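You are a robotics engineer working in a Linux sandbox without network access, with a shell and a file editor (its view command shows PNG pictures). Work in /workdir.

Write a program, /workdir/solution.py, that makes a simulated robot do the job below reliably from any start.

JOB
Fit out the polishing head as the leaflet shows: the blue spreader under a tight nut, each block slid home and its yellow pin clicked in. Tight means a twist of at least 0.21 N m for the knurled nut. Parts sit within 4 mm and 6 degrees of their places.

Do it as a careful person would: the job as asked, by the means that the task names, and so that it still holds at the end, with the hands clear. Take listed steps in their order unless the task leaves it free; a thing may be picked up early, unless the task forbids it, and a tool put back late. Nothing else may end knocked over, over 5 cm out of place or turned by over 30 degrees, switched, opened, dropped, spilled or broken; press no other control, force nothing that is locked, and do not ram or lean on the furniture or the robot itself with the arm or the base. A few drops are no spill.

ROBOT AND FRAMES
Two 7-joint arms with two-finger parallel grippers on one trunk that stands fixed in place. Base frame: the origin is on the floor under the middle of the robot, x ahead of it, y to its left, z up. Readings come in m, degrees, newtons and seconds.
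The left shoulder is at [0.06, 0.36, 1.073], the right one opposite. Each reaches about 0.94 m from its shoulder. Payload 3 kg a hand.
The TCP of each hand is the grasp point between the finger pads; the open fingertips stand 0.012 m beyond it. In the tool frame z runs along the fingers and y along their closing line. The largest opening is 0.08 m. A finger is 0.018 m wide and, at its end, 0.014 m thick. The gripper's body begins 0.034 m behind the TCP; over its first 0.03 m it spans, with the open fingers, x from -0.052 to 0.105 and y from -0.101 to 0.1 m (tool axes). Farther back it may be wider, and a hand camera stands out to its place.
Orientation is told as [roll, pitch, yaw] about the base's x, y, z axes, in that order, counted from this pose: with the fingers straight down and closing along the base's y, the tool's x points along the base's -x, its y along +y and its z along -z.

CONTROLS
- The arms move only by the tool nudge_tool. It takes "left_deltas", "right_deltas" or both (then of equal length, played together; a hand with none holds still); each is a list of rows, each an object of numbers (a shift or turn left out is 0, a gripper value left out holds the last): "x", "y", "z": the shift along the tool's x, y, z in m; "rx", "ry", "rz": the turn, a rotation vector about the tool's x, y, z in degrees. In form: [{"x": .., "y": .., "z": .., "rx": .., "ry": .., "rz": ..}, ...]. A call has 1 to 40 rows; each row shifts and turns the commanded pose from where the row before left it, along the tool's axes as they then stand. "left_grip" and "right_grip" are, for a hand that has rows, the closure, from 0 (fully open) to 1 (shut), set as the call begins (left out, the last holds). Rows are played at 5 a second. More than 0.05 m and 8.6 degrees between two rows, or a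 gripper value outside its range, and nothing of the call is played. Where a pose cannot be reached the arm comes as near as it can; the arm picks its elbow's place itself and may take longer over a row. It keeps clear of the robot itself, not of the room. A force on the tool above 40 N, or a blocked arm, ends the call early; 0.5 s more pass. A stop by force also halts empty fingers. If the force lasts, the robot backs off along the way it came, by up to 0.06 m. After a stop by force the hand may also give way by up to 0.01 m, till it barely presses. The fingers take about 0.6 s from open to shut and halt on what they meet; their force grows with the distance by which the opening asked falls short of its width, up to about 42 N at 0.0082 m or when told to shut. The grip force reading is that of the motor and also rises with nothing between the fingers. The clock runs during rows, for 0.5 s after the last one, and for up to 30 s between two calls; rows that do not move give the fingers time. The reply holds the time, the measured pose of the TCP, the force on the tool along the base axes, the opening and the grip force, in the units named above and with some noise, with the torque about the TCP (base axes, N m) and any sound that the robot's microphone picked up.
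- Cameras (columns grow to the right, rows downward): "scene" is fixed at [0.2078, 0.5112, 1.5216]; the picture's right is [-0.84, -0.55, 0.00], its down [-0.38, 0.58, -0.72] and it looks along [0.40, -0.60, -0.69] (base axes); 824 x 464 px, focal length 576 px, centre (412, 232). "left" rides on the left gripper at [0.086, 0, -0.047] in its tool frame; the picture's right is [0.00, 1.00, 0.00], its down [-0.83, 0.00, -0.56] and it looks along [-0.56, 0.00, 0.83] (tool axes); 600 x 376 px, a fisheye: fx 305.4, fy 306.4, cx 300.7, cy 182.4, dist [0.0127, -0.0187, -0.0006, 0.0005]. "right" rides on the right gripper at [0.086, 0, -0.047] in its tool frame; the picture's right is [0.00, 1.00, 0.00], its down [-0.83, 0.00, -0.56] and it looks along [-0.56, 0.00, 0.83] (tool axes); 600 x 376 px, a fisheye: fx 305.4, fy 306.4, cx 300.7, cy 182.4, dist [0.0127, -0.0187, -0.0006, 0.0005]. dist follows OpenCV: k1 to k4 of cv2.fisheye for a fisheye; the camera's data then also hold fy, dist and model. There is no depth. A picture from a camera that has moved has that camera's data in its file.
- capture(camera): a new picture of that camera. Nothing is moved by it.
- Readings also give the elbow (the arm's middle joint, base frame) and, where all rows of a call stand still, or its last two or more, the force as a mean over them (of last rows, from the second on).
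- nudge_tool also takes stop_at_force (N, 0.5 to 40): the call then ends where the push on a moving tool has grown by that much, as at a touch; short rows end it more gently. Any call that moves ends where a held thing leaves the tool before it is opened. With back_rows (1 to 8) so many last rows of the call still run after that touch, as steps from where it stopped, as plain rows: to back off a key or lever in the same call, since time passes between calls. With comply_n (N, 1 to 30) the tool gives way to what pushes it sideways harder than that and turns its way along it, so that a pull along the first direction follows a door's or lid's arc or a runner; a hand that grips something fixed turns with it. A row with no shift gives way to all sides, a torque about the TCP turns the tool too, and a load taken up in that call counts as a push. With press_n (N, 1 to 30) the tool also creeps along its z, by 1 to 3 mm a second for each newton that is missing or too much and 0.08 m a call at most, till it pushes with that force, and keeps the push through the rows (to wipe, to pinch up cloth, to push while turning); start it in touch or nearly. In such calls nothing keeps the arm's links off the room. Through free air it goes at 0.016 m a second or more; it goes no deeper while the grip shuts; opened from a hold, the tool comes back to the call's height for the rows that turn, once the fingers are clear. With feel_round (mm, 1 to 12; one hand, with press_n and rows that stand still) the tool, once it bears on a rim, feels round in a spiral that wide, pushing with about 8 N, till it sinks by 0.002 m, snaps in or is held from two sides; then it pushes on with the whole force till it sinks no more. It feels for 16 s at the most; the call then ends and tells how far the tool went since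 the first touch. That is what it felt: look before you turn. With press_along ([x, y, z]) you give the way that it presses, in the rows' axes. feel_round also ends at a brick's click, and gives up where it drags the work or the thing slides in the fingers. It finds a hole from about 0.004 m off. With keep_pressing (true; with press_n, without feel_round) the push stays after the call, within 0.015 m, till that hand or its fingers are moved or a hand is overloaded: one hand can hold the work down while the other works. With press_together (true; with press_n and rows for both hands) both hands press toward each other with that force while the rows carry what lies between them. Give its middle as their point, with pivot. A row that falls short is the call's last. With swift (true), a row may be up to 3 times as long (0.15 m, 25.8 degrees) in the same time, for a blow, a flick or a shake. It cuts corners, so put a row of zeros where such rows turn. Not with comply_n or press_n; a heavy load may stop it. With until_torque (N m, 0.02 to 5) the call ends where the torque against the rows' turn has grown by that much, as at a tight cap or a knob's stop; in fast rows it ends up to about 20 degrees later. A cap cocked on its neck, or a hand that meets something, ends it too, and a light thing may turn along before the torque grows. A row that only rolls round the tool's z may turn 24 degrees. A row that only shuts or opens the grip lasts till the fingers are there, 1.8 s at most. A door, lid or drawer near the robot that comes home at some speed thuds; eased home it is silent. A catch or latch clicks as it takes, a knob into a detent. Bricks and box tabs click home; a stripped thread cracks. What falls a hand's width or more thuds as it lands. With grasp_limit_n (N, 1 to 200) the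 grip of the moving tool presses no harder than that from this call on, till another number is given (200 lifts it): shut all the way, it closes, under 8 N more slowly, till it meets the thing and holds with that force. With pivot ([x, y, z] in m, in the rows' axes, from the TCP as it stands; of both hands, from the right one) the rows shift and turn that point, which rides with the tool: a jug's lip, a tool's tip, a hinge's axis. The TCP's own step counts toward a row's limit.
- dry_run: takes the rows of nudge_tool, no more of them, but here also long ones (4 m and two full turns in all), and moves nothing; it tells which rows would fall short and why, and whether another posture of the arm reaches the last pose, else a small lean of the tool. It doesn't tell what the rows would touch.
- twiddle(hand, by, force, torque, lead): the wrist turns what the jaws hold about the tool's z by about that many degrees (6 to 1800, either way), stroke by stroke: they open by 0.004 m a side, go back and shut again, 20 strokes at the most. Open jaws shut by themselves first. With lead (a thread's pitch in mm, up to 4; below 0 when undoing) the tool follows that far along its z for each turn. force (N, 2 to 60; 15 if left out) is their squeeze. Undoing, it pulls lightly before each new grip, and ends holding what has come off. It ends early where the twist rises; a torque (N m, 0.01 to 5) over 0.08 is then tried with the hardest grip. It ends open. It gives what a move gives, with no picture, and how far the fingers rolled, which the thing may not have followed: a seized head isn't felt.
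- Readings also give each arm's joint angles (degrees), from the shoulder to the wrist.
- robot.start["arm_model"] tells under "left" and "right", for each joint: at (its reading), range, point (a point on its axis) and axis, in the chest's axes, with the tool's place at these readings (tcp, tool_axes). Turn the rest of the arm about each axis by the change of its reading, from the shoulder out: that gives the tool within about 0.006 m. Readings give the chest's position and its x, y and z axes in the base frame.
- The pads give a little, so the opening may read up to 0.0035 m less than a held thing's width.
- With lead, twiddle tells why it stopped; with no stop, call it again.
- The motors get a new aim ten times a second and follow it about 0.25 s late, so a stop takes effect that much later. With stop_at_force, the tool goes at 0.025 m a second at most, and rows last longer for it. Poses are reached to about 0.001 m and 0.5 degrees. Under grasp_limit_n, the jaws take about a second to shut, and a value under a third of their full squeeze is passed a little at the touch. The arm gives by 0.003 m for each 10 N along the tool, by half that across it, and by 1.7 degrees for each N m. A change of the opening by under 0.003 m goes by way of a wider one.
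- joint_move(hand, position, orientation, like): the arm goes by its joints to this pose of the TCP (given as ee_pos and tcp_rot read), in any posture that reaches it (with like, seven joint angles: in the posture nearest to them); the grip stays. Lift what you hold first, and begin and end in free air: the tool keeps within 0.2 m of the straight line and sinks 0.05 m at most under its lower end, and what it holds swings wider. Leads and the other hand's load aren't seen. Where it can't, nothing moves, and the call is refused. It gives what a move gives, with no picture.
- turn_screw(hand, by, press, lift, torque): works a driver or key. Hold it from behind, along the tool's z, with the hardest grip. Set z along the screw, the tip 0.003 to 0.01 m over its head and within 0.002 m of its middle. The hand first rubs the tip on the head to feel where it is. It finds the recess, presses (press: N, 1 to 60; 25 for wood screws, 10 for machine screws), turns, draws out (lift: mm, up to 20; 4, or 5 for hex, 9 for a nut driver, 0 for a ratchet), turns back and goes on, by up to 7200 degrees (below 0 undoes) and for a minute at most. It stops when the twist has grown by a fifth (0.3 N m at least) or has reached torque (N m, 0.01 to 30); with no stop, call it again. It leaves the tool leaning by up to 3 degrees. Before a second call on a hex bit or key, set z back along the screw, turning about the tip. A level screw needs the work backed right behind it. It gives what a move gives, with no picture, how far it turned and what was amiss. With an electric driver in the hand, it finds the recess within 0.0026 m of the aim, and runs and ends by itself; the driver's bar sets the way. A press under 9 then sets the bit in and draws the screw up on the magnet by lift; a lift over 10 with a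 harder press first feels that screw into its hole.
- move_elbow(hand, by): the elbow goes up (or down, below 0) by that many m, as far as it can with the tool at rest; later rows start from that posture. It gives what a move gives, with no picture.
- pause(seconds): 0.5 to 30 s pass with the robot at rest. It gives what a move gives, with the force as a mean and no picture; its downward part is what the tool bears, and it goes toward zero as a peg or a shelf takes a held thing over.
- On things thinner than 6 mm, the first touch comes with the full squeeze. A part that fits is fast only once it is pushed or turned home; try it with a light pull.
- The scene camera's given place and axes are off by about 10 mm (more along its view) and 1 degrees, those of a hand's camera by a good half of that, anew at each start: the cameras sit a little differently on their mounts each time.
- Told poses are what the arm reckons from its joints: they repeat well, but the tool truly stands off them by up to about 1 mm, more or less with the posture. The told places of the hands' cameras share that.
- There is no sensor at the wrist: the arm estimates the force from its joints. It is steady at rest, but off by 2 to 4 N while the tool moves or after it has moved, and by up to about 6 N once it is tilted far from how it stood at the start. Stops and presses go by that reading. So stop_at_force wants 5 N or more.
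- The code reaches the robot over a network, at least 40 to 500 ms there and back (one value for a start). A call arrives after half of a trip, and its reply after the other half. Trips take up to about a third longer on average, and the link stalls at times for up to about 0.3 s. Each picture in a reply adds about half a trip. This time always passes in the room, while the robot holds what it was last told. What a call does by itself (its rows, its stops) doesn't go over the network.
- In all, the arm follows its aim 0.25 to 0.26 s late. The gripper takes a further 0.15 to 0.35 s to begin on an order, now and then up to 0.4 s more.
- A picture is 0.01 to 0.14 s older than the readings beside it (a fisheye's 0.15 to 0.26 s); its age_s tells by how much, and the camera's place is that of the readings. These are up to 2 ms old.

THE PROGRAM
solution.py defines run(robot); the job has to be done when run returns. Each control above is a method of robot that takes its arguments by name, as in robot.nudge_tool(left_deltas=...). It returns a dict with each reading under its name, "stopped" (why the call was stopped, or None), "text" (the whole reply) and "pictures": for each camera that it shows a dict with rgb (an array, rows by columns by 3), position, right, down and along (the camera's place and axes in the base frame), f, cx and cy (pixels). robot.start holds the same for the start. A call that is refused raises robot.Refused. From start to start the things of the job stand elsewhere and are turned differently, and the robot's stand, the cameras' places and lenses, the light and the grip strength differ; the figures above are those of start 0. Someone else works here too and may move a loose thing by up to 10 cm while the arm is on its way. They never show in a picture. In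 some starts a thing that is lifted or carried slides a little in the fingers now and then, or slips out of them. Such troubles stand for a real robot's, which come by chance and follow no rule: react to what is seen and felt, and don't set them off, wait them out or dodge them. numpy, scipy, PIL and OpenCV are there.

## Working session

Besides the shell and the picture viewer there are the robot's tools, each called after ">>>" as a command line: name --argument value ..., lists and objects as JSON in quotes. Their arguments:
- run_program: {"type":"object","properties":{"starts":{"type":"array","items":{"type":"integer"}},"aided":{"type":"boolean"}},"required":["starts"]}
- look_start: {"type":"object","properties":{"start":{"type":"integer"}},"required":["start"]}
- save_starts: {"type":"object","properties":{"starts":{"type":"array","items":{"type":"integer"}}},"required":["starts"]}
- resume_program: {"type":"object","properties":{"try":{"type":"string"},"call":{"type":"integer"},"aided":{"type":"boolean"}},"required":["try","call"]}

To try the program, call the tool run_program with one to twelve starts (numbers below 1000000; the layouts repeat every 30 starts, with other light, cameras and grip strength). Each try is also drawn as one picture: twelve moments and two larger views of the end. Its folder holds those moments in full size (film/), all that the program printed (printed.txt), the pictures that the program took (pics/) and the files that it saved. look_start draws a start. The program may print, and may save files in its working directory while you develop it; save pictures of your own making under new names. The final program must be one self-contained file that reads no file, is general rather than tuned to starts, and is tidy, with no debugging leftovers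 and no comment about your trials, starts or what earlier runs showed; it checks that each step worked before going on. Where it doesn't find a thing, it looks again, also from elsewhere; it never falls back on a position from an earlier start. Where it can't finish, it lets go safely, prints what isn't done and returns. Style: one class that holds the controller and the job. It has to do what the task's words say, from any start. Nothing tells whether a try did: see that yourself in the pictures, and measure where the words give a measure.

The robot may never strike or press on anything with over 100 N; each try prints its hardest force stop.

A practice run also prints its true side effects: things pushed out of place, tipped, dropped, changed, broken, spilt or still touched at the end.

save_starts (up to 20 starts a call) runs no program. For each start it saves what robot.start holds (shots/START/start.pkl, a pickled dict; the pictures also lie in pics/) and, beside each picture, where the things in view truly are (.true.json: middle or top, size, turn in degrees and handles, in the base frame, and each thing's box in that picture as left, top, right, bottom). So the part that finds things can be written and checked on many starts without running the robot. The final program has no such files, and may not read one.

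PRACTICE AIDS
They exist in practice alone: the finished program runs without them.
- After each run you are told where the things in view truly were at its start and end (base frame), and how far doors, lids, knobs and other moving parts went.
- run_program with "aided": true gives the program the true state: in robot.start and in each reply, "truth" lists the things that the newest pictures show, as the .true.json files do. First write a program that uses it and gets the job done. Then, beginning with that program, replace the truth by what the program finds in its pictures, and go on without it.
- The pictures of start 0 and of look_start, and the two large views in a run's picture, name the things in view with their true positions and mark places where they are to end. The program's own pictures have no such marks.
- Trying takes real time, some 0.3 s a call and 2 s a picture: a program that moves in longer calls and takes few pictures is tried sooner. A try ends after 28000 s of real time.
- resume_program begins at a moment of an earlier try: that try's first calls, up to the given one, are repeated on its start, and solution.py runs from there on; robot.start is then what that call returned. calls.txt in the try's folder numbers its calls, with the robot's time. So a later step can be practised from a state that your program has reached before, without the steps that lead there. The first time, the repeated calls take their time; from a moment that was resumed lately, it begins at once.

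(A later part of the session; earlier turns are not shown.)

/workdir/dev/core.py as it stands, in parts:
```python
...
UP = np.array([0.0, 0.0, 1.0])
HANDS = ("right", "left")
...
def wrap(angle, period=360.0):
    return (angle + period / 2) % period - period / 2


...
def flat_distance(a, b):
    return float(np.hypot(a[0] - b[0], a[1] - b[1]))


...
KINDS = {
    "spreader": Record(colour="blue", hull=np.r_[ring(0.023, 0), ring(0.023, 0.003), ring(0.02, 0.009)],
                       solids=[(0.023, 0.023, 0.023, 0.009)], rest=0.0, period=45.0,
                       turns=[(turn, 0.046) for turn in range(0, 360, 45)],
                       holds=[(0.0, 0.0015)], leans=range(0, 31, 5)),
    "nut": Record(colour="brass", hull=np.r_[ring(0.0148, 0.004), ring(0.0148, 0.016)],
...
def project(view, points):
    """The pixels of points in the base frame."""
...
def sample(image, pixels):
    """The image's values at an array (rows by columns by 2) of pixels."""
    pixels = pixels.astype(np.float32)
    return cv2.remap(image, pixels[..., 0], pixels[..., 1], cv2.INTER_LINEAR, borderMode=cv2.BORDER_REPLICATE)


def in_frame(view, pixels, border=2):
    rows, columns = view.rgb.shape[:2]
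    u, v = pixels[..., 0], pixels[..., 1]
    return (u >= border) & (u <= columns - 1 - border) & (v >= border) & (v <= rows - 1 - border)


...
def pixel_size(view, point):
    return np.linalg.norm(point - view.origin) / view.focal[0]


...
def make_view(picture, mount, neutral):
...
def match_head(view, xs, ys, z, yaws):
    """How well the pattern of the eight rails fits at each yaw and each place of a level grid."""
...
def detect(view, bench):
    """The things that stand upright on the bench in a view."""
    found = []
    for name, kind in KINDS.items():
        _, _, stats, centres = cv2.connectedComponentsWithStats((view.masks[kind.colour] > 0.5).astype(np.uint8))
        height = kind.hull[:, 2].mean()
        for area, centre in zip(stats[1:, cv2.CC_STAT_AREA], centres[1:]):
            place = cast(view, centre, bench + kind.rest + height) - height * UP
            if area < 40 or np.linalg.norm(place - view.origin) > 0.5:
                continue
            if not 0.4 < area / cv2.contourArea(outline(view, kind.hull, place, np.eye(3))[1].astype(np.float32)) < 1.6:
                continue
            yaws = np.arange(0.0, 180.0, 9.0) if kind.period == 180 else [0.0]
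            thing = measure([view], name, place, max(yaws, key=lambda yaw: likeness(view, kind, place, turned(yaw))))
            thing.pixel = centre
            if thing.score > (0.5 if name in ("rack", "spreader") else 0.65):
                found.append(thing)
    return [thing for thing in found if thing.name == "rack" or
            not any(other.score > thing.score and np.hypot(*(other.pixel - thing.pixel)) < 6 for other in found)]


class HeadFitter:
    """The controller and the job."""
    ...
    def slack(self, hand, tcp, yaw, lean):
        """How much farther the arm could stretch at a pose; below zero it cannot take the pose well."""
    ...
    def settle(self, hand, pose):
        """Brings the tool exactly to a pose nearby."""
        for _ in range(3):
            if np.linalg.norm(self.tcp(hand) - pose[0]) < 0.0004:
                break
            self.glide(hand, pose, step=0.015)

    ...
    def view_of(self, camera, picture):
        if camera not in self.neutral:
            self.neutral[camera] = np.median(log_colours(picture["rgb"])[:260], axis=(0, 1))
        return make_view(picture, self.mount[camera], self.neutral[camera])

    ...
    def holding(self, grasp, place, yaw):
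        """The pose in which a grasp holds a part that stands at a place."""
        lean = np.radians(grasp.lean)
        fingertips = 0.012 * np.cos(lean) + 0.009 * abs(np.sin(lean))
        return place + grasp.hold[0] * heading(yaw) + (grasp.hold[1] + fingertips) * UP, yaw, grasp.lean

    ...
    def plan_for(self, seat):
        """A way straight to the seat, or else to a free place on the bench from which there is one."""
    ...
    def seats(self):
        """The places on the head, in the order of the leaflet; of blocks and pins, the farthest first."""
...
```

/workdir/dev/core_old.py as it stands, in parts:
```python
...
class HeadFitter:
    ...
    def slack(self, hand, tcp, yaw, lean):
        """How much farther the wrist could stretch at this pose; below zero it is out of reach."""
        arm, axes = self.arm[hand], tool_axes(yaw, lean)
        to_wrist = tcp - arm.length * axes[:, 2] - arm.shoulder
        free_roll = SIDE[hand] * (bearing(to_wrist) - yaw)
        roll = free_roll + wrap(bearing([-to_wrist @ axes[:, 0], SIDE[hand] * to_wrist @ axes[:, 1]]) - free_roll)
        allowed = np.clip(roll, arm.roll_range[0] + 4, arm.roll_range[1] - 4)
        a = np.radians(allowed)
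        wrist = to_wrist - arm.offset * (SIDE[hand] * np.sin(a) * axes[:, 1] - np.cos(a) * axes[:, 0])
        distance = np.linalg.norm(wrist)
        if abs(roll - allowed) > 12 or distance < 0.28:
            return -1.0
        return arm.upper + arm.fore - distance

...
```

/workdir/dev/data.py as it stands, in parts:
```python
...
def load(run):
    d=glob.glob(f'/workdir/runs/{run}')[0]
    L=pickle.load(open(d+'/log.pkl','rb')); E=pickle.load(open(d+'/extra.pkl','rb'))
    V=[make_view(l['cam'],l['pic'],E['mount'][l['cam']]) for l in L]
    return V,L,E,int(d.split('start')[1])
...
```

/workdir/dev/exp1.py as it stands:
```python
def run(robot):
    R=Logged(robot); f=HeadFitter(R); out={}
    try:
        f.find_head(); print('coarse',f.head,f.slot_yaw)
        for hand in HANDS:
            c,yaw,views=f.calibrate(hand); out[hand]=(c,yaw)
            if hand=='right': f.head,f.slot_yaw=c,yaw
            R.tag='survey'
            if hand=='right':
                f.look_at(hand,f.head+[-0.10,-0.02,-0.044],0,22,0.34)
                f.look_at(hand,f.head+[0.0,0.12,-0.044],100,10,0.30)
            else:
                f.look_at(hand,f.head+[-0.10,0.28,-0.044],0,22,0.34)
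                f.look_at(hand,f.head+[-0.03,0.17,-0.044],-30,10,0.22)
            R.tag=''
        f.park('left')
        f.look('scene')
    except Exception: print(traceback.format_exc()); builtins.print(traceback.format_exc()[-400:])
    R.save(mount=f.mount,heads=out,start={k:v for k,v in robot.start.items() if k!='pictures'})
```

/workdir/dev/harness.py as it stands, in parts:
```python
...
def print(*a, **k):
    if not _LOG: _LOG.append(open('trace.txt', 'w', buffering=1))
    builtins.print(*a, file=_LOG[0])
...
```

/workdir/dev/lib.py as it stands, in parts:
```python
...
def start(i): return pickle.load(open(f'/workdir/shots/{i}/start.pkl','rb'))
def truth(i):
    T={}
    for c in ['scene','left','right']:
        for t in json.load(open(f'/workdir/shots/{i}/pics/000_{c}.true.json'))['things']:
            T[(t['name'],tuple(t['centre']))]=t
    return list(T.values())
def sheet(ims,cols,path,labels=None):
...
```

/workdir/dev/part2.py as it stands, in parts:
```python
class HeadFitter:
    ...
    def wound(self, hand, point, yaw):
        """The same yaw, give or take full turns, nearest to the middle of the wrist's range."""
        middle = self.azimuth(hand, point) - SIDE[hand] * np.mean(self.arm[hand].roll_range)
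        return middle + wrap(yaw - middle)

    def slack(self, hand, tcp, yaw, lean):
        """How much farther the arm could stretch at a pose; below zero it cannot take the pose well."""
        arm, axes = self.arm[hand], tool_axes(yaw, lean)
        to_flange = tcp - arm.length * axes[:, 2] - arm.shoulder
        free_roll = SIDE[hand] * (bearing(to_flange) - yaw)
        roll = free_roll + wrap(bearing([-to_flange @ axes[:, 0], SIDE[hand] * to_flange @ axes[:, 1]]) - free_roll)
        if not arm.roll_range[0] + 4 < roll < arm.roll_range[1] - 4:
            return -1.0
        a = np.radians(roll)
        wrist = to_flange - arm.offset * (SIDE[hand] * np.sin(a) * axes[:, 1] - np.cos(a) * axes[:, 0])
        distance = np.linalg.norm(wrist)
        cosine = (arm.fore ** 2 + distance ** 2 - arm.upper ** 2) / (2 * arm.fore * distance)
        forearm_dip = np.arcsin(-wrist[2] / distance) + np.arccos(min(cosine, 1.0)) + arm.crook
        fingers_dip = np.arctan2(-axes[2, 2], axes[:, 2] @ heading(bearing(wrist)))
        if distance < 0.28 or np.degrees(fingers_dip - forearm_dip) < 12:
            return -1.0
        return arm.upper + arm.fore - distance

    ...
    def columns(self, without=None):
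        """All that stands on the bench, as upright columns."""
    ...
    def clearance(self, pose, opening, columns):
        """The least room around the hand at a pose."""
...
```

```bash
        plan.axes = tool_axes(0, lean).T @ turned(thing.yaw - plan.pick_yaw)
        plan.slip = np.zeros(3)
        plan.slip = self.slip(plan, gripped)
        outward = bearing(seen.place - self.head)
        extent = np.abs(heading(outward - seen.yaw)[:2]) @ kind.solids[0][:2] if thing.name == "block" else plan.width / 2
        overlap = DISC_RADIUS + extent + 0.003 - flat_distance(seen.place, self.head)
        tcp = self.tcp(hand) + 0.003 * UP
        if overlap > 0 and thing.name != "pin":
            tcp = tcp + overlap * heading(outward)
        self.glide(hand, (tcp, yaw, lean), (tcp + 0.02 * UP, yaw, lean), step=0.005)
        return True

    def held_at(self, plan, slip):
        """The place and axes of the held part after a slip along the tool's x and z and about its y."""
        tcp, tool = self.tcp(plan.hand), self.axes(plan.hand)
        pivot = turned(pitch=slip[2])
        return tcp + tool @ (pivot @ plan.offset + [slip[0], 0, slip[1]]), tool @ pivot @ plan.axes

    def slip(self, plan, view):
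        """How far the held part has slid since it was gripped."""
        kind = KINDS[plan.seat.name]
        slip = fit_outline([view], kind, lambda x: self.held_at(plan, x), np.array([0.001, 0.002, 2.0]))
        if likeness(view, kind, *self.held_at(plan, slip)) < 0.35:
            raise RuntimeError(f"the {plan.seat.name} is not in the fingers as it was taken")
        return slip - plan.slip

    def bring(self, plan, place, height):
        """Carries the held part to a height over a place; gives the pose that would set it there."""
        hand, yaw = plan.hand, plan.place_yaw
        tcp = self.holding(plan, place, yaw)[0]
        self.travel(hand, tcp + (height + 0.012) * UP, yaw, plan.lean)
        if abs(self.state[hand + "_grip_width"] - plan.width + 0.001) > 0.004:
            raise RuntimeError(f"the {plan.seat.name} has left the fingers")
        view = self.look(hand)
        slip = self.slip(plan, view)
        if np.all(np.abs(slip) < [0.001, 0.001, 3.0]):
            slip = np.zeros(3)
        offset = (self.held_at(plan, slip)[0] - self.tcp(hand)) @ self.axes(hand)
        tcp = place - tool_axes(yaw, plan.lean) @ offset
        if plan.seat.final:
            tcp += self.head_error(hand, view, place)
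        self.settle(hand, (tcp + height * UP, yaw, plan.lean))
        return tcp, yaw, plan.lean

    def press(self, hand, force, **options):
        """Pushes straight down with a force."""
        down = [float(value) for value in -UP @ self.axes(hand)]
        self.play(hand, [{}] * 5, press_n=force, press_along=down, **options)

    def release(self, plan):
        self.grip(plan.hand, plan.width + 0.006)
        self.rise(plan.hand, 0.04)

    def set_down(self, plan):
        """Sets the held part on the bench."""
        tcp, yaw, lean = self.bring(plan, plan.seat.place, 0.012)
        self.feel(plan.hand, (tcp - 0.003 * UP, yaw, lean))
        self.release(plan)
        self.take_stock(self.look(plan.hand))

    def fit_spreader(self, plan):
        hand = plan.hand
        tcp, yaw, lean = self.bring(plan, plan.seat.place, STUD_TOP - HUB_TOP + 0.004)
        self.feel(hand, (tcp - 0.003 * UP, yaw, lean))
        if self.tcp(hand)[2] - tcp[2] > 0.004:
            self.press(hand, 8.0, feel_round=4.0)
        if self.tcp(hand)[2] - tcp[2] > 0.004:
            raise RuntimeError("the spreader did not go over the stud")
        self.release(plan)

    def fit_nut(self, plan):
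        hand = plan.hand
        tcp, yaw, lean = self.bring(plan, plan.seat.place, 0.013)
        self.feel(hand, (tcp + 0.003 * UP, yaw, lean), step=0.002)
        for _ in range(4):
            self.state = self.robot.twiddle(hand=hand, by=1800, force=15, torque=NUT_TORQUE, lead=THREAD_PITCH)
            if self.state["stopped"]:
                break
        if "torque asked for" not in (self.state["stopped"] or ""):
            raise RuntimeError("the nut did not come tight")
        self.rise(hand, 0.04)

    def fit_block(self, plan):
        hand, (entry, home) = plan.hand, plan.seat.path
        tcp, yaw, lean = self.bring(plan, entry, RAIL_TOP + 0.003)
        self.feel(hand, (tcp - 0.003 * UP, yaw, lean))
        self.grip(hand, plan.width + 0.004)
        self.grip(hand, 0.0)
        inward = (home - entry) / np.linalg.norm(home - entry)
        goal = np.r_[(tcp + home - entry)[:2], self.tcp(hand)[2] - 0.0007]
        self.feel(hand, (goal + 0.006 * inward, yaw, lean), force=14.0)
        if (goal - self.tcp(hand)) @ inward > 0.003:
            raise RuntimeError("the block did not slide home")
        self.release(plan)

    def fit_pin(self, plan):
        hand = plan.hand
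        tcp, yaw, lean = self.bring(plan, plan.seat.place, PIN_SHANK + 0.003)
        self.feel(hand, (tcp + 0.002 * UP, yaw, lean), step=0.002)
        free = self.clearance((tcp, yaw, lean), plan.width, self.columns()) > 0.0005
        self.press(hand, 20.0 if free else 8.0, feel_round=3.0)
        clicked = "snap" in str(self.state.get("heard"))
        if self.tcp(hand)[2] - tcp[2] > PIN_SHANK - 0.0035:
            raise RuntimeError("the pin did not find its hole")
        self.release(plan)
        if not clicked:
            self.grip(hand, 0.0)
            fingertip = tool_axes(yaw, lean) @ [-0.009 * min(1.0, lean / 10), 0, 0.012]
            tcp = plan.seat.place + self.head_for[hand] - self.head + 0.036 * UP - fingertip
            self.settle(hand, (tcp + 0.014 * UP, yaw, lean))
            self.feel(hand, (tcp, yaw, lean), step=0.002)
            self.press(hand, 20.0)
            self.rise(hand, 0.04)
            self.grip(hand, 0.05)

    # ---- the job

    def seats(self):
        """The places on the head, in the order of the leaflet; of blocks and pins, the farthest first."""
        def seat(name, path, place, outward=None, leans=None):
            return Record(name=name, path=path, place=place, yaw=self.slot_yaw if outward is None else outward,
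                          outward=outward, leans=leans or KINDS[name].leans, final=True)

        hub = self.head + HUB_TOP * UP
        nut = hub + 0.009 * UP
        upright = next(([0] if lean == 0 else [lean, -lean] for lean in range(0, 9) for hand in HANDS
                        if self.slack(hand, nut + 0.016 * UP, self.azimuth(hand, nut), -lean) > 0.005), [0])
        seats = [seat("spreader", [hub], hub), seat("nut", [nut], nut, leans=upright)]
        slots = sorted(self.slot_yaw + 90.0 * np.arange(4),
                       key=lambda yaw: -flat_distance(self.head + HOLE_ORBIT * heading(yaw), self.arm["right"].shoulder))
        for yaw in slots:
            entry, home = (self.head + radius * heading(yaw) for radius in (BLOCK_ENTRY, BLOCK_HOME))
            seats.append(seat("block", [entry, home], home, yaw))
        for yaw in slots:
            hole = self.head + HOLE_ORBIT * heading(yaw)
            seats.append(seat("pin", [hole - 0.006 * UP], hole - PIN_SHANK * UP, yaw))
        return seats

    def fit(self, seat):
        fitters = {"spreader": self.fit_spreader, "nut": self.fit_nut, "block": self.fit_block, "pin": self.fit_pin}
        for _ in range(8):
            self.survey()
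            plan = self.plan_for(seat)
            if not self.pick(plan):
                continue
            if not plan.seat.final:
                self.set_down(plan)
                continue
            fitters[seat.name](plan)
            self.check(plan.hand, seat)
            self.fitted.append(seat)
            return
        raise RuntimeError(f"the {seat.name} could not be taken")

    def check(self, hand, seat):
        view = self.look(hand)
        place = seat.place + self.head_error(hand, view, seat.place)
        seen = measure([view], seat.name, place, seat.yaw)
        return seen, place

    def run(self):
        self.find_head()
        for hand in HANDS:
            self.calibrate(hand)
        self.survey()
        self.firm_ground = [thing.place[:2] for thing in self.loose] + [self.head[:2]]
        for seat in self.seats():
            self.fit(seat)
        for hand in HANDS:
            self.park(hand)


def run(robot):
    HeadFitter(robot).run()
E
cat > mk.sh <<'E'
#!/bin/bash
# mk.sh [exp.py]: builds core.py and solution.py (with the dev harness when an experiment file is given)
cd /workdir/dev; cat part1.py part2.py > core.py
if [ -n "$1" ]; then cat core.py harness.py $1 > ../solution.py; else cp core.py ../solution.py; fi
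E
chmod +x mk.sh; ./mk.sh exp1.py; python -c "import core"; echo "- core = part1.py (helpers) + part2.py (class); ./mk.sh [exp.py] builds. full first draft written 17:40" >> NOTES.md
cat > t16.py <<'E'
# offline: stock-taking on recorded views and planning for all layouts from the truth
import glob,pickle,lib,time,sys
from core import *
NAME={'water spreader':'spreader','knurled nut':'nut','abrasive block':'block','locking pin':'pin','pin rack':'rack'}
RUNS=['008_start13','008_start15']+[f'009_start{i}' for i in (1,2,6,7,12,20,24,28)]
for r in RUNS:
    d='/workdir/runs/'+r; i=int(r.split('start')[1]); L=pickle.load(open(d+'/log.pkl','rb')); E=pickle.load(open(d+'/extra.pkl','rb'))
    class R: start=lib.start(i)
    f=HeadFitter(R); f.mount=E['mount']; f.head,f.slot_yaw=E['heads']['right']; f.bench=f.head[2]-DISC_HEIGHT
    m=[]
    for l in L[1:-1]:
        f.take_stock(f.view_of(l['cam'],l['pic'])); m.append(f.missing())
    T=[t for t in lib.truth(i) if t['name'] in NAME]
    out=[]
    for th in f.loose:
        e=min([flat_distance(t['centre'],th.place) for t in T if NAME[t['name']]==th.name]+[1])
        out.append(f'{th.name[0]}{th.score:.2f}/{1000*e:.1f}')
    print(i,m,len(f.clutter),' '.join(sorted(out)))
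    C=np.array(list(f.clutter))*0.006-f.head[:2]; C=C[(C[:,0]<0.0)|((C[:,1]<0.12)&(C[:,0]<0.15))]; print('   stray clutter',len(C),C[:6].round(2).tolist())
E
python t16.py
```

```text
13 [3, 3, 2, 1, 1, 1, 0, 0, 0, 0, 0, 0, 0, 0] 379 b0.97/1.5 b0.97/1.7 b1.00/0.5 b1.00/1.2 n1.00/1.7 p1.00/0.5 p1.00/0.5 p1.00/0.8 p1.00/1.0 r0.93/1.4 s0.91/0.6
   stray clutter 0 []
15 [7, 5, 4, 2, 1, 0, 0, 0, 0, 0, 0, 0, 0, 0] 391 b0.81/1.1 b0.97/0.2 b0.98/1.2 b0.99/2.0 n1.00/1.5 p0.92/2.1 p1.00/1.7 p1.00/2.6 p1.00/2.9 r0.96/1000.0 s0.92/3.0
   stray clutter 0 []
1 [4, 4, 3, 2, 1, 1, 1, 1, 1, 1, 1, 1, 1, 1] 371 b0.98/0.9 b1.00/0.6 b1.00/0.7 n1.00/1.1 p0.98/2.2 p1.00/0.6 p1.00/1.0 p1.00/1.4 r0.95/3.3 s0.99/0.7
   stray clutter 0 []
2 [7, 4, 3, 2, 2, 0, 0, 0, 0, 0, 0, 0, 0, 0] 394 b0.82/0.1 b0.96/1.8 b0.97/1.7 b0.98/1.7 n1.00/0.5 p1.00/1.3 p1.00/1.7 p1.00/1.8 p1.00/2.0 r0.97/1.7 s0.87/2.6
   stray clutter 0 []
6 [6, 2, 2, 1, 1, 1, 0, 0, 0, 0, 0, 0, 0, 0] 380 b0.98/0.7 b0.98/1.0 b0.99/0.5 b1.00/1.1 n1.00/0.6 p0.99/0.7 p1.00/1.0 p1.00/1.3 p1.00/1.8 r0.92/0.7 s0.88/1.0
   stray clutter 0 []
7 [6, 2, 2, 2, 1, 0, 0, 0, 0, 0, 0, 0, 0, 0] 401 b0.96/0.6 b0.97/0.5 b0.97/0.7 b0.98/0.4 n1.00/0.9 p1.00/2.1 p1.00/2.3 p1.00/2.4 p1.00/2.5 r0.96/1.1 s0.91/0.4
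   stray clutter 0 []
12 [2, 2, 1, 1, 1, 1, 1, 1, 1, 1, 1, 1, 0, 0] 375 b0.85/1.6 b0.95/1.2 b0.98/1.1 b0.99/0.7 n1.00/0.9 p1.00/0.3 p1.00/0.6 p1.00/0.8 p1.00/0.9 r0.86/1.2 s0.86/0.8
   stray clutter 0 []
20 [3, 3, 3, 3, 3, 3, 2, 0, 0, 0, 0, 0, 0, 0] 383 b0.98/1.4 b0.99/0.5 b0.99/0.6 b0.99/1.3 n1.00/1.3 p1.00/0.6 p1.00/0.7 p1.00/1.1 p1.00/2.2 r0.95/0.5 s0.91/0.9
   stray clutter 0 []
24 [2, 1, 1, 1, 1, 0, 0, 0, 0, 0, 0, 0, 0, 0] 391 b0.99/0.9 b0.99/1.5 b1.00/2.0 b1.00/2.1 n1.00/1.5 p0.88/1.4 p0.89/1.9 p1.00/1.4 p1.00/1.8 r0.64/1000.0 s0.91/1.0
   stray clutter 0 []
28 [6, 3, 3, 2, 2, 1, 1, 1, 1, 1, 1, 1, 0, 0] 428 b0.70/1.1 b0.91/1.7 b0.92/1.5 b0.98/1.2 n1.00/3.2 p1.00/1.5 p1.00/1.8 p1.00/2.8 p1.00/3.1 r0.97/1000.0 s0.97/0.2
   stray clutter 0 []
```

```bash
cd /workdir/dev; cat > t17.py <<'E'
import glob,pickle,lib,time,sys
from core import *
d='/workdir/runs/009_start1'; L=pickle.load(open(d+'/log.pkl','rb')); E=pickle.load(open(d+'/extra.pkl','rb'))
class R: start=lib.start(1)
f=HeadFitter(R); f.mount=E['mount']; ims=[]
p=np.array([0.772,0.157,0.741])
for l in L[1:-1]:
    v=f.view_of(l['cam'],l['pic']); uv=project(v,p)
    if not in_frame(v,uv,30): continue
    s=0.06/pixel_size(v,p); g=np.linspace(-s,s,180); P=np.stack(np.broadcast_arrays(uv[0]+g[None,:],uv[1]+g[:,None]),-1)
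    ims.append(np.vstack([sample(v.rgb,P),(255*np.dstack([sample(v.masks[k],P) for k in ('salmon','tan','brown')])).astype(np.uint8)]))
lib.sheet(ims,9,'/workdir/v/a.png')
E
python t17.py
cat > heads.py <<'E'
import lib,pickle
from core import *
H={}
for i in range(30):
    s=lib.start(i); xs,ys=np.arange(0.3,1.0,0.003),np.arange(-0.4,0.2,0.003)
    sc=np.max([match_head(make_view(p,np.zeros(6),0.0),xs,ys,0.7685,[45.]) for p in s['pictures'].values()],0)[0]
    a,b=np.unravel_index(sc.argmax(),sc.shape)
    H[i]=(round(0.445+0.05*round((xs[a]-.445)/.05),3),round(-.025+0.05*round((ys[b]+.025)/.05),3),round(float(sc.max()),2))
print(H); pickle.dump(H,open('heads.pkl','wb'))
E
python heads.py
```

```text
{0: (0.745, -0.175, 0.74), 1: (0.795, -0.125, 0.74), 2: (0.695, -0.025, 0.78), 3: (0.795, -0.225, 0.77), 4: (0.795, -0.075, 0.73), 5: (0.795, -0.075, 0.71), 6: (0.695, -0.175, 0.77), 7: (0.745, -0.225, 0.8), 8: (0.695, -0.125, 0.76), 9: (0.795, -0.125, 0.8), 10: (0.645, -0.075, 0.76), 11: (0.795, -0.175, 0.79), 12: (0.745, -0.025, 0.77), 13: (0.795, -0.025, 0.71), 14: (0.695, -0.125, 0.77), 15: (0.445, -0.075, 0.76), 16: (0.795, -0.225, 0.81), 17: (0.595, -0.025, 0.79), 18: (0.695, -0.075, 0.72), 19: (0.795, -0.125, 0.7), 20: (0.795, -0.025, 0.76), 21: (0.795, -0.125, 0.74), 22: (0.645, -0.075, 0.73), 23: (0.795, -0.075, 0.8), 24: (0.695, -0.125, 0.74), 25: (0.795, -0.125, 0.82), 26: (0.795, -0.125, 0.76), 27: (0.795, -0.125, 0.75), 28: (0.645, -0.125, 0.78), 29: (0.795, -0.025, 0.8)}
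```

View /workdir/v/a.png

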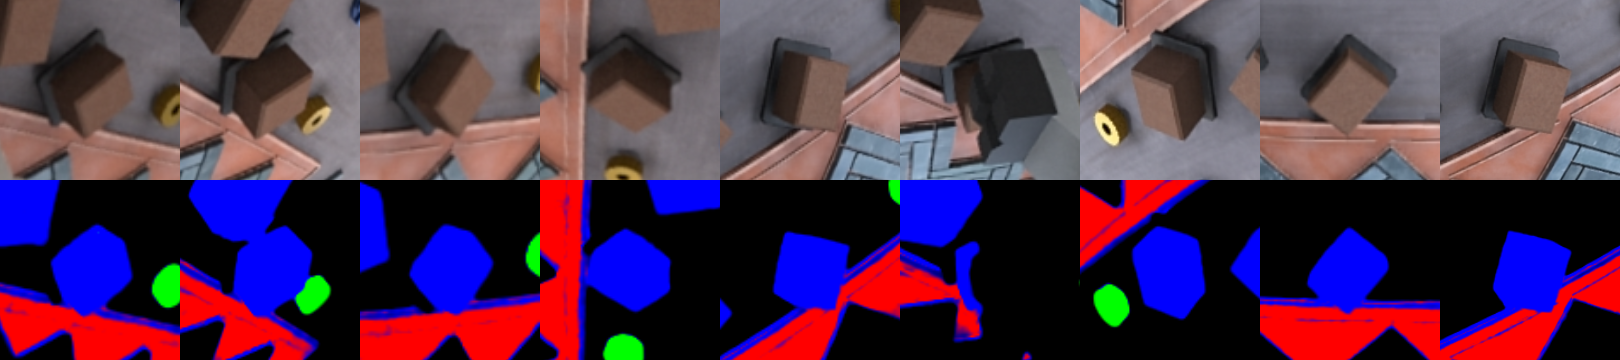

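```bash
cd /workdir/dev; python - <<'E'
s=open('part1.py').read()
s=s.replace('''        _, _, stats, centres = cv2.connectedComponentsWithStats((view.masks[kind.colour] > 0.5).astype(np.uint8))
''','''        blobs = cv2.morphologyEx((view.masks[kind.colour] > 0.5).astype(np.uint8), cv2.MORPH_OPEN, np.ones((6, 6)))
        _, _, stats, centres = cv2.connectedComponentsWithStats(blobs)
''').replace("if area < 40 or np.linalg.norm","if np.linalg.norm").replace("np.ones((6, 6))","np.ones((7, 7))")
open('part1.py','w').write(s)
E
./mk.sh exp1.py; python t16.py | grep -v stray | cut -c1-200
cat > t18.py <<'E'
import pickle,lib,time,sys
from core import *
NAME={'water spreader':'spreader','knurled nut':'nut','abrasive block':'block','locking pin':'pin','pin rack':'rack'}
H=pickle.load(open('heads.pkl','rb'))
for i in eval(sys.argv[1]):
    class R: start=lib.start(i)
    f=HeadFitter(R); f.head=np.array([*H[i][:2],0.764]); f.slot_yaw=45.; f.state=dict(f.state)
    for t in lib.truth(i):
        if t['name'] in NAME and not any(flat_distance(t['centre'],o.place)<0.003 for o in f.loose):
            f.loose.append(Record(name=NAME[t['name']],place=np.r_[t['centre'][:2],t['foot_top_z'][0]],yaw=t['yaw'],score=1,range=.2))
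    pins=[t for t in f.loose if t.name=='pin']
    if not any(t.name=='rack' for t in f.loose): f.loose.append(Record(name='rack',place=np.mean([p.place for p in pins],0)-0.009*UP,yaw=pins[0].yaw))
    for a in range(15):
        for b in range(15): f.clutter.add((int((f.head[0]+0.008)/.006)+(a if b<2 else 0),int((f.head[1]+0.155)/.006)+3*b*(b>1)))
    f.firm_ground=[t.place[:2] for t in f.loose]+[f.head[:2]]
    out=[]; t0=time.time()
    for seat in f.seats():
        try:
            for _ in range(3):
                p=f.plan_for(seat); f.loose=[t for t in f.loose if t is not p.thing]
                for h in HANDS: f.state[h+'_ee_pos']=f.head if h==p.hand else f.arm[h].rest
                pose=f.holding(p,p.seat.path[0],p.place_yaw)
                s=f"{seat.name[0]}{p.hand[0].upper()}{p.lean if p.lean else ''}"+('L' if p.width==.042 else '')+('h' if p.hold!=KINDS[seat.name].holds[0] else '')+(f'd{wrap(p.place_yaw-seat.yaw,180):.0f}' if seat.name=='pin' and abs(wrap(p.place_yaw-seat.yaw,180))>1 else '')+(f'({p.cost:.0f},s{1000*f.slack(p.hand,*pose):.0f})' if p.cost>45 else '')
                if p.seat.final: out.append(s); f.fitted.append(seat); break
                out.append(s+'>'); f.loose.append(Record(name=seat.name,place=p.seat.place,yaw=p.seat.yaw))
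        except RuntimeError as e: out.append(f'**{seat.name}**')
    print(i,' '.join(out),f'{time.time()-t0:.0f}s',flush=True)
E
python t18.py "range(15)" > /tmp/a & python t18.py "range(15,30)" > /tmp/b; wait; cat /tmp/a /tmp/b
```

```text
13 [3, 3, 2, 2, 2, 1, 0, 0, 0, 0, 0, 0, 0, 0] 379 b0.97/1.5 b0.97/1.7 b1.00/0.5 b1.00/1.2 n1.00/1.7 p1.00/0.5 p1.00/0.5 p1.00/0.8 p1.00/1.0 r0.93/1.4 s0.91/0.6
15 [7, 5, 4, 2, 1, 0, 0, 0, 0, 0, 0, 0, 0, 0] 391 b0.81/1.1 b0.97/0.2 b0.98/1.2 b0.99/2.0 n1.00/1.5 p0.92/2.1 p1.00/1.7 p1.00/2.6 p1.00/2.9 r0.96/1000.0 s0.92/3.0
1 [3, 3, 2, 1, 0, 0, 0, 0, 0, 0, 0, 0, 0, 0] 371 b0.89/2.7 b0.98/0.9 b1.00/0.6 b1.00/0.7 n1.00/1.1 p0.98/2.2 p1.00/0.6 p1.00/1.0 p1.00/1.4 r0.95/3.3 s0.99/0.7
2 [7, 4, 3, 2, 2, 0, 0, 0, 0, 0, 0, 0, 0, 0] 394 b0.82/0.1 b0.96/1.8 b0.97/1.7 b0.98/1.7 n1.00/0.5 p1.00/1.3 p1.00/1.7 p1.00/1.8 p1.00/2.0 r0.97/1.7 s0.87/2.6
6 [6, 2, 2, 1, 1, 1, 0, 0, 0, 0, 0, 0, 0, 0] 380 b0.98/0.7 b0.98/1.0 b0.99/0.5 b1.00/1.1 n1.00/0.6 p0.99/0.7 p1.00/1.0 p1.00/1.3 p1.00/1.8 r0.91/0.7 s0.88/1.0
7 [6, 2, 2, 2, 1, 0, 0, 0, 0, 0, 0, 0, 0, 0] 401 b0.96/0.6 b0.97/0.5 b0.97/0.7 b0.98/0.4 n1.00/0.9 p1.00/2.1 p1.00/2.3 p1.00/2.4 p1.00/2.5 r0.96/1.1 s0.91/0.4
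12 [2, 2, 1, 1, 1, 1, 1, 1, 1, 1, 1, 1, 0, 0] 375 b0.85/1.6 b0.95/1.2 b0.98/1.1 b0.99/0.7 n1.00/0.9 p1.00/0.3 p1.00/0.6 p1.00/0.8 p1.00/0.9 r0.86/1.2 s0.86/0.8
20 [3, 3, 3, 3, 3, 2, 1, 0, 0, 0, 0, 0, 0, 0] 383 b0.98/1.4 b0.99/0.5 b0.99/0.6 b0.99/1.4 n1.00/1.3 p1.00/0.6 p1.00/0.7 p1.00/1.1 p1.00/2.2 r0.95/0.5 s0.91/0.9
24 [2, 1, 1, 1, 1, 0, 0, 0, 0, 0, 0, 0, 0, 0] 391 b0.99/0.9 b0.99/1.5 b1.00/2.0 b1.00/2.1 n1.00/1.5 p0.88/1.4 p0.89/1.9 p1.00/1.4 p1.00/1.8 r0.64/1000.0 s0.91/1.0
28 [6, 3, 3, 2, 2, 1, 1, 1, 1, 1, 1, 1, 0, 0] 428 b0.70/1.1 b0.91/1.7 b0.92/1.5 b0.98/1.2 n1.00/3.2 p1.00/1.5 p1.00/1.8 p1.00/2.8 p1.00/3.1 r0.97/1000.0 s0.97/0.2
0 sR nR bR bR bR **block** pR5hd-10 pR pR pRd-20 2s
1 **spreader** **nut** **block** bR25 bR bR15 pR30d-20 pR20h pR pR 3s
2 sR(65,s84) nR bR10 bR bR30(61,s81) **block** pR10 pR pR pRd-20 2s
3 sR nR bR30L(71,s14) bR15 bR bR20 pR15hd-10 pR10 pR pR 2s
4 sR5 nR30(81,s39)> nR **block** bR30(55,s11) bR bR pR35d-20(53,s17) pR15hd20(103,s9) pRhd10 pRhd-10 4s
5 sR15 nR **block** bR30(53,s11) bR bR10 pR35d-20(53,s16) pR25hd10(55,s19) pR pR 2s
6 sR nR bR bR bR bR pR pR pR pR 0s
7 sR nR bR bR bR bR5 pR pR pR pR 0s
8 sR nR bR bR bR bR pR pR pR pR 0s
9 sR **nut** **block** bR20 bR bR pR30d-20 pR20h pR pR 2s
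10 sR nR15> nR bR bR bR bR5 pR pR pR pR 0s
11 sR30(92,s50)> sR nR **block** bR20 bR bR15 pR20d-30 pR15 pR pR 2s
12 sR **nut** bR30(67,s26) bR20(51,s29) **block** **block** pR25h pR10 pRd20 pRd-20 5s
13 sR20(57,s50) **nut** **block** **block** bR bR pR45hd-30(85,s5) pR25d60 pR pR 3s
14 sR nR bR bR bR15 bR30 pR pR pRh pR5 0s
15 sR10(64,s286) nR bR bR bR5 bR10Lh pR10 pR15 pR25h pR30h 1s
16 sR **nut** bR25Lh(66,s10) bR15 bRLh bR25 pR15hd-10 pR10 pR pR 1s
17 sR5(67,s153) nR bR bR bR bR15L pR pR5 pR5 pR5 0s
18 sR nR10> nR bR5 bR bR bR35Lh(94,s135) pR5 pR pR pR 2s
19 sR30(80,s65) nR **block** bR20 bR bR pR30d-20 pR20h pR pR 2s
20 sR10 **nut** **block** **block** bR bR pR45hd-30(84,s5) pR25d60 pR pR 4s
21 sR10 nR20> nR **block** bR25 bR bR10 pR30d-20 pR20h pR pR 2s
22 sR nR15> nR bR bR5h bR5L bR35Lh(82,s183) pRh pR5 pR5 pR5 2s
23 **spreader** nR35(85,s36)> nR **block** bR25(56,s6) bR20 bR30L(65,s137) pR35d-20(53,s16) pR25hd10(55,s19) pR pR 2s
24 sR5 nR bR bR bR bR pR pRh pRh pRhd-10 1s
25 sR15(47,s51) nR **block** bR25 bR **block** pR30d-20 pR20h pR pRd-20 4s
26 **spreader** **nut** **block** bR25 bR bR10 pR30d-20 pR20h pR pR 3s
27 sR **nut** **block** bR25 bR bR25Lh(51,s66) pR30d-20 pR20h pR pR 3s
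28 **spreader** nR bR bR bR **block** pR pR pR pRhd-20 3s
29 **spreader** **nut** **block** **block** bR bR pR45hd-30(84,s5) pR25d60 pR pR 3s
```

```bash
cd /workdir/dev; python - <<'E'
s=open('part2.py').read()
s=s.replace('''        if not arm.roll_range[0] + 4 < roll < arm.roll_range[1] - 4:
            return -1.0
        a = np.radians(roll)
''','''        allowed = np.clip(roll, arm.roll_range[0] + 4, arm.roll_range[1] - 4)
        if abs(roll - allowed) > 12:
            return -1.0
        a = np.radians(allowed)
''')
open('part2.py','w').write(s)
s=open('t18.py').read()
s=s.replace("except RuntimeError as e: out.append(f'**{seat.name}**')","""except RuntimeError as e:
            out.append(f'**{seat.name}**')
            if len(sys.argv)>2:
                kind=KINDS[seat.name]
                for label,places,yaw,wo,play in [('seat',seat.path,seat.yaw,None,.006)]+[(str(t.place[:2]),[t.place],t.yaw,t,.012) for t in f.loose if t.name==seat.name]:
                    cols=f.columns(wo); res=[]
                    for hand,lean,hold,(turn,w) in product(HANDS,seat.leans if wo is None else kind.leans,kind.holds,kind.turns):
                        g=Record(hand=hand,lean=lean,hold=hold); way=f.wound(hand,places[0],yaw+turn); P=[f.holding(g,p,way) for p in places]
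                        sl=min(f.slack(hand,*p) for p in P)
                        if sl>-0.01: res.append((round(1000*min(f.clearance(p,w+play,cols) for p in P),1),round(1000*sl),hand[0],lean,round(way),w))
                    res.sort(key=lambda r:-min(r[0],r[1]-4)); print('   ',i,seat.name,label,res[:3])
            if seat.name=='block' or 1: f.fitted.append(seat); f.loose=[t for t in f.loose if t is not next((t for t in f.loose if t.name==seat.name),None)]""")
open('t18.py','w').write(s)
E
./mk.sh exp1.py; python t18.py "[0,1,2,9,12,13]" d > /tmp/a & python t18.py "[16,23,26,27,28,29]" d > /tmp/b; wait; cat /tmp/a /tmp/b | sed "s/np.float64//g"
```

```text
    0 block seat [((12.0), 142, 'r', 0, 225, 0.034), ((12.0), 143, 'r', 0, 45, 0.034), ((12.0), 155, 'r', 5, 225, 0.034)]
    0 block [0.644 0.259] [((162.7), -3, 'r', 20, 256, 0.034), ((160.4), -4, 'r', 20, 256, 0.034)]
0 sR nR bR10 bR bR **block** pR5 pR pR pR 2s
    1 spreader seat [((1.5), 31, 'r', 0, 45, 0.046), ((1.5), 31, 'r', 0, 135, 0.046), ((1.5), 31, 'r', 0, 225, 0.046)]
    1 spreader [0.679 0.221] [((0.2), 2, 'r', 20, 213, 0.046), ((-5.2), 12, 'r', 25, 213, 0.046), ((-9.1), 20, 'r', 30, 213, 0.046)]
    1 nut seat [((4.0), 32, 'r', 0, 45, 0.03), ((4.0), 32, 'r', 0, 60, 0.03), ((4.0), 32, 'r', 0, 75, 0.03)]
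    1 nut [0.773 0.27 ] []
    1 block seat [((12.0), 82, 'r', 0, 225, 0.034), ((12.0), 82, 'r', 0, 45, 0.034), ((12.0), 96, 'r', 5, 225, 0.034)]
    1 block [0.772 0.157] [((11.0), 0, 'r', 35, 231, 0.042), ((7.0), -1, 'r', 35, 231, 0.042), ((11.0), -6, 'r', 30, 231, 0.042)]
1 **spreader** **nut** bR30(46,s18) bR25 bR15 **block** pR30h(50,s21) pR20h pR pR 4s
    2 block seat [((12.0), 140, 'r', 0, 225, 0.034), ((12.0), 140, 'r', 0, 45, 0.034), ((12.0), 155, 'r', 5, 225, 0.034)]
    2 block [0.653 0.353] []
2 sR(65,s84) nR bR10 bR bR30(61,s81) **block** pR10 pR pR pR 2s
    9 nut seat [((4.0), 32, 'r', 0, 45, 0.03), ((4.0), 32, 'r', 0, 60, 0.03), ((4.0), 32, 'r', 0, 75, 0.03)]
    9 nut [0.829 0.001] [((-7.4), 0, 'r', 20, 223, 0.03), ((-11.7), 10, 'r', 25, 223, 0.03), ((-12.4), 3, 'r', 20, 208, 0.03)]
    9 block seat [((12.0), 82, 'r', 0, 225, 0.034), ((12.0), 82, 'r', 0, 45, 0.034), ((12.0), 96, 'r', 5, 225, 0.034)]
    9 block [0.692 0.259] [((183.4), -3, 'r', 35, 232, 0.034), ((181.1), -4, 'r', 35, 232, 0.034), ((181.6), -9, 'r', 30, 232, 0.034)]
9 sR **nut** bR30(46,s17) bR20 bR **block** pR30h(50,s21) pR20h pR pR 3s
    12 nut seat [((4.0), 41, 'r', 0, 45, 0.03), ((4.0), 41, 'r', 0, 60, 0.03), ((4.0), 41, 'r', 0, 75, 0.03)]
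    12 nut [0.697 0.229] [((1.3), 3, 'r', 30, 223, 0.03), ((-1.6), 8, 'r', 35, 208, 0.03), ((-1.6), 9, 'r', 35, 223, 0.03)]
    12 block seat [((12.0), 58, 'r', 0, 135, 0.034), ((12.0), 58, 'r', 0, -45, 0.034), ((12.0), 62, 'r', 5, 135, 0.034)]
    12 block [0.59  0.367] []
    12 block [0.673 0.34 ] []
    12 block seat [((12.0), 95, 'r', 0, 225, 0.034), ((12.0), 95, 'r', 0, 45, 0.034), ((12.0), 110, 'r', 5, 225, 0.034)]
    12 block [0.673 0.34 ] []
12 sR **nut** bR30(67,s26) bR20(51,s29) **block** **block** pR25h pR10 pR pRh 5s
    13 nut seat [((4.0), 6, 'r', 3, 195, 0.03), ((4.0), 6, 'r', 3, 210, 0.03), ((4.0), 6, 'r', -3, 15, 0.03)]
    13 nut [0.682 0.373] []
    13 block seat []
    13 block [0.626 0.045] [((60.5), 122, 'r', 25, 147, 0.042), ((60.0), 119, 'r', 20, 147, 0.042), ((60.0), 124, 'r', 30, 147, 0.042)]
    13 block [0.607 0.162] [((267.3), 94, 'r', 20, 202, 0.034), ((215.9), 67, 'r', 35, -68, 0.042), ((218.0), 66, 'r', 30, -68, 0.042)]
    13 block [0.6  0.25] [((274.5), 50, 'r', 30, 198, 0.042), ((274.1), 42, 'r', 25, 198, 0.042), ((273.8), 33, 'r', 20, 198, 0.042)]
    13 block [0.743 0.295] []
    13 block seat [((12.0), 49, 'r', 0, 225, 0.034), ((12.0), 49, 'r', 0, 45, 0.034), ((12.0), 65, 'r', 5, 225, 0.034)]
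    13 block [0.743 0.295] []
    13 pin seat [((-0.9), 2, 'r', 40, 205, 0.016), ((-0.6), 2, 'r', 45, 225, 0.016), ((-2.3), 4, 'r', 45, 215, 0.016)]
    13 pin [ 0.654 -0.053] [((11.9), 146, 'r', 10, 149, 0.016), ((11.0), 153, 'r', 15, 149, 0.016), ((10.3), 158, 'r', 20, 149, 0.016)]
    13 pin [ 0.667 -0.091] [((10.4), 172, 'r', 20, -111, 0.016), ((10.3), 135, 'r', 0, 149, 0.016), ((9.7), 144, 'r', 5, 149, 0.016)]
    13 pin [ 0.68  -0.129] [((12.0), 136, 'r', 0, -101, 0.016), ((12.0), 137, 'r', 0, -91, 0.016), ((12.0), 145, 'r', 5, -101, 0.016)]
    13 pin [ 0.693 -0.167] [((12.0), 137, 'r', 0, -71, 0.016), ((12.0), 137, 'r', 0, -61, 0.016), ((12.0), 137, 'r', 0, 69, 0.016)]
13 sR25(57,s60) **nut** **block** bR30L(61,s28) bR25(47,s38) **block** **pin** pR30hd10(80,s7) pR pR 6s
    16 nut seat [((4.0), 56, 'r', 0, 45, 0.03), ((4.0), 56, 'r', 0, 60, 0.03), ((4.0), 56, 'r', 0, 75, 0.03)]
    16 nut [ 0.862 -0.125] [((-7.7), 2, 'r', 15, 215, 0.03), ((-6.3), -4, 'r', 20, -115, 0.03), ((-9.2), 13, 'r', 20, 215, 0.03)]
16 sR **nut** bR15 bR15 bR5h bR25 pR20h pR10 pR pR 1s
    23 spreader seat [((1.5), 14, 'r', 0, 45, 0.046), ((1.5), 14, 'r', 0, 135, 0.046), ((1.5), 14, 'r', 0, 225, 0.046)]
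    23 spreader [0.771 0.295] []
    23 block seat [((12.0), 67, 'r', 0, 225, 0.034), ((12.0), 67, 'r', 0, 45, 0.034), ((12.0), 82, 'r', 5, 225, 0.034)]
    23 block [0.688 0.299] []
23 **spreader** nR35(85,s36)> nR bR35h(69,s9) bR20L(55,s21) bR25Lh(73,s117) **block** pR35h(69,s12) pR25hd10(55,s19) pR pR 5s
    26 spreader seat [((1.5), 31, 'r', 0, 45, 0.046), ((1.5), 31, 'r', 0, 135, 0.046), ((1.5), 31, 'r', 0, 225, 0.046)]
    26 spreader [0.72  0.291] []
    26 nut seat [((4.0), 32, 'r', 0, 45, 0.03), ((4.0), 32, 'r', 0, 60, 0.03), ((4.0), 32, 'r', 0, 75, 0.03)]
    26 nut [ 0.825 -0.002] [((-9.3), 4, 'r', 20, 226, 0.03), ((-8.3), -7, 'r', 15, 226, 0.03), ((-11.7), 13, 'r', 25, 226, 0.03)]
26 **spreader** **nut** bR30(46,s17) bR25 bR10 bR10 pR30h(50,s21) pR20h pR pR 2s
    27 nut seat [((4.0), 32, 'r', 0, 45, 0.03), ((4.0), 32, 'r', 0, 60, 0.03), ((4.0), 32, 'r', 0, 75, 0.03)]
    27 nut [0.767 0.256] []
27 sR **nut** bR30(46,s17) bR25 bR20L(65,s126) bR25L(58,s66) pR30h(50,s21) pR20h pR pR 2s
    28 spreader seat [((1.5), 171, 'r', 0, 45, 0.046), ((1.5), 171, 'r', 0, 135, 0.046), ((1.5), 171, 'r', 0, 225, 0.046)]
    28 spreader [ 0.789 -0.012] [((-6.3), 52, 'r', 30, 177, 0.046), ((-6.6), 45, 'r', 25, 177, 0.046), ((-13.6), 36, 'r', 20, 177, 0.046)]
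    28 block seat [((12.0), 224, 'r', 0, 225, 0.034), ((12.0), 224, 'r', 0, 45, 0.034), ((12.0), 239, 'r', 5, 225, 0.034)]
    28 block [ 0.585 -0.201] [((-20.7), 117, 'r', 35, 22, 0.034), ((-21.4), 260, 'r', 5, 202, 0.034), ((-22.0), 136, 'r', 30, 22, 0.034)]
28 **spreader** nR bR bR bR5 **block** pR pR pR pRh 4s
    29 spreader seat [((1.5), 10, 'r', 5, 225, 0.046), ((1.5), 6, 'r', 10, 135, 0.046), ((1.5), 25, 'r', 10, 225, 0.046)]
    29 spreader [0.747 0.102] [((-10.5), -3, 'r', 15, 166, 0.046), ((-11.0), 5, 'r', 20, 166, 0.046), ((-11.5), 12, 'r', 25, 166, 0.046)]
    29 nut seat [((4.0), 6, 'r', 3, 195, 0.03), ((4.0), 6, 'r', 3, 210, 0.03), ((4.0), 6, 'r', 3, 225, 0.03)]
    29 nut [0.626 0.311] [((28.6), -1, 'r', 35, 234, 0.03), ((45.2), -2, 'r', 35, 219, 0.03), ((14.5), -4, 'r', 35, 249, 0.03)]
    29 block seat []
    29 block [0.615 0.04 ] [((31.8), 48, 'r', 35, 100, 0.042), ((31.0), 59, 'r', 30, 100, 0.042), ((29.9), 69, 'r', 25, 100, 0.042)]
    29 block [0.625 0.14 ] [((239.4), 99, 'r', 20, 224, 0.042), ((42.4), 44, 'r', 10, 134, 0.034), ((41.7), 43, 'r', 0, 44, 0.042)]
    29 block [0.742 0.252] []
    29 block [0.715 0.347] []
    29 block seat [((12.0), 19, 'r', 5, 135, 0.034), ((12.0), 23, 'r', 10, 135, 0.034), ((12.0), 27, 'r', 15, 135, 0.034)]
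    29 block [0.742 0.252] []
    29 block [0.715 0.347] []
    29 block seat [((12.0), 49, 'r', 0, 225, 0.034), ((12.0), 49, 'r', 0, 45, 0.034), ((12.0), 65, 'r', 5, 225, 0.034)]
    29 block [0.715 0.347] []
    29 pin seat [((-0.9), 2, 'r', 40, 205, 0.016), ((0.5), 2, 'r', 40, 215, 0.016), ((-0.6), 2, 'r', 45, 225, 0.016)]
    29 pin [ 0.607 -0.059] [((12.0), 173, 'r', 0, -95, 0.016), ((12.0), 174, 'r', 0, -85, 0.016), ((12.0), 174, 'r', 0, -75, 0.016)]
    29 pin [ 0.604 -0.099] [((12.0), 194, 'r', 0, -95, 0.016), ((12.0), 194, 'r', 0, -85, 0.016), ((12.0), 194, 'r', 0, -75, 0.016)]
    29 pin [ 0.6   -0.139] [((12.0), 214, 'r', 0, -95, 0.016), ((12.0), 214, 'r', 0, -85, 0.016), ((12.0), 214, 'r', 0, -75, 0.016)]
    29 pin [ 0.597 -0.179] [((12.0), 230, 'r', 0, -95, 0.016), ((12.0), 230, 'r', 0, -85, 0.016), ((12.0), 230, 'r', 0, -75, 0.016)]
29 **spreader** **nut** **block** bR20L(72,s10) **block** **block** **pin** pR30hd10(79,s7) pR pR 10s
```

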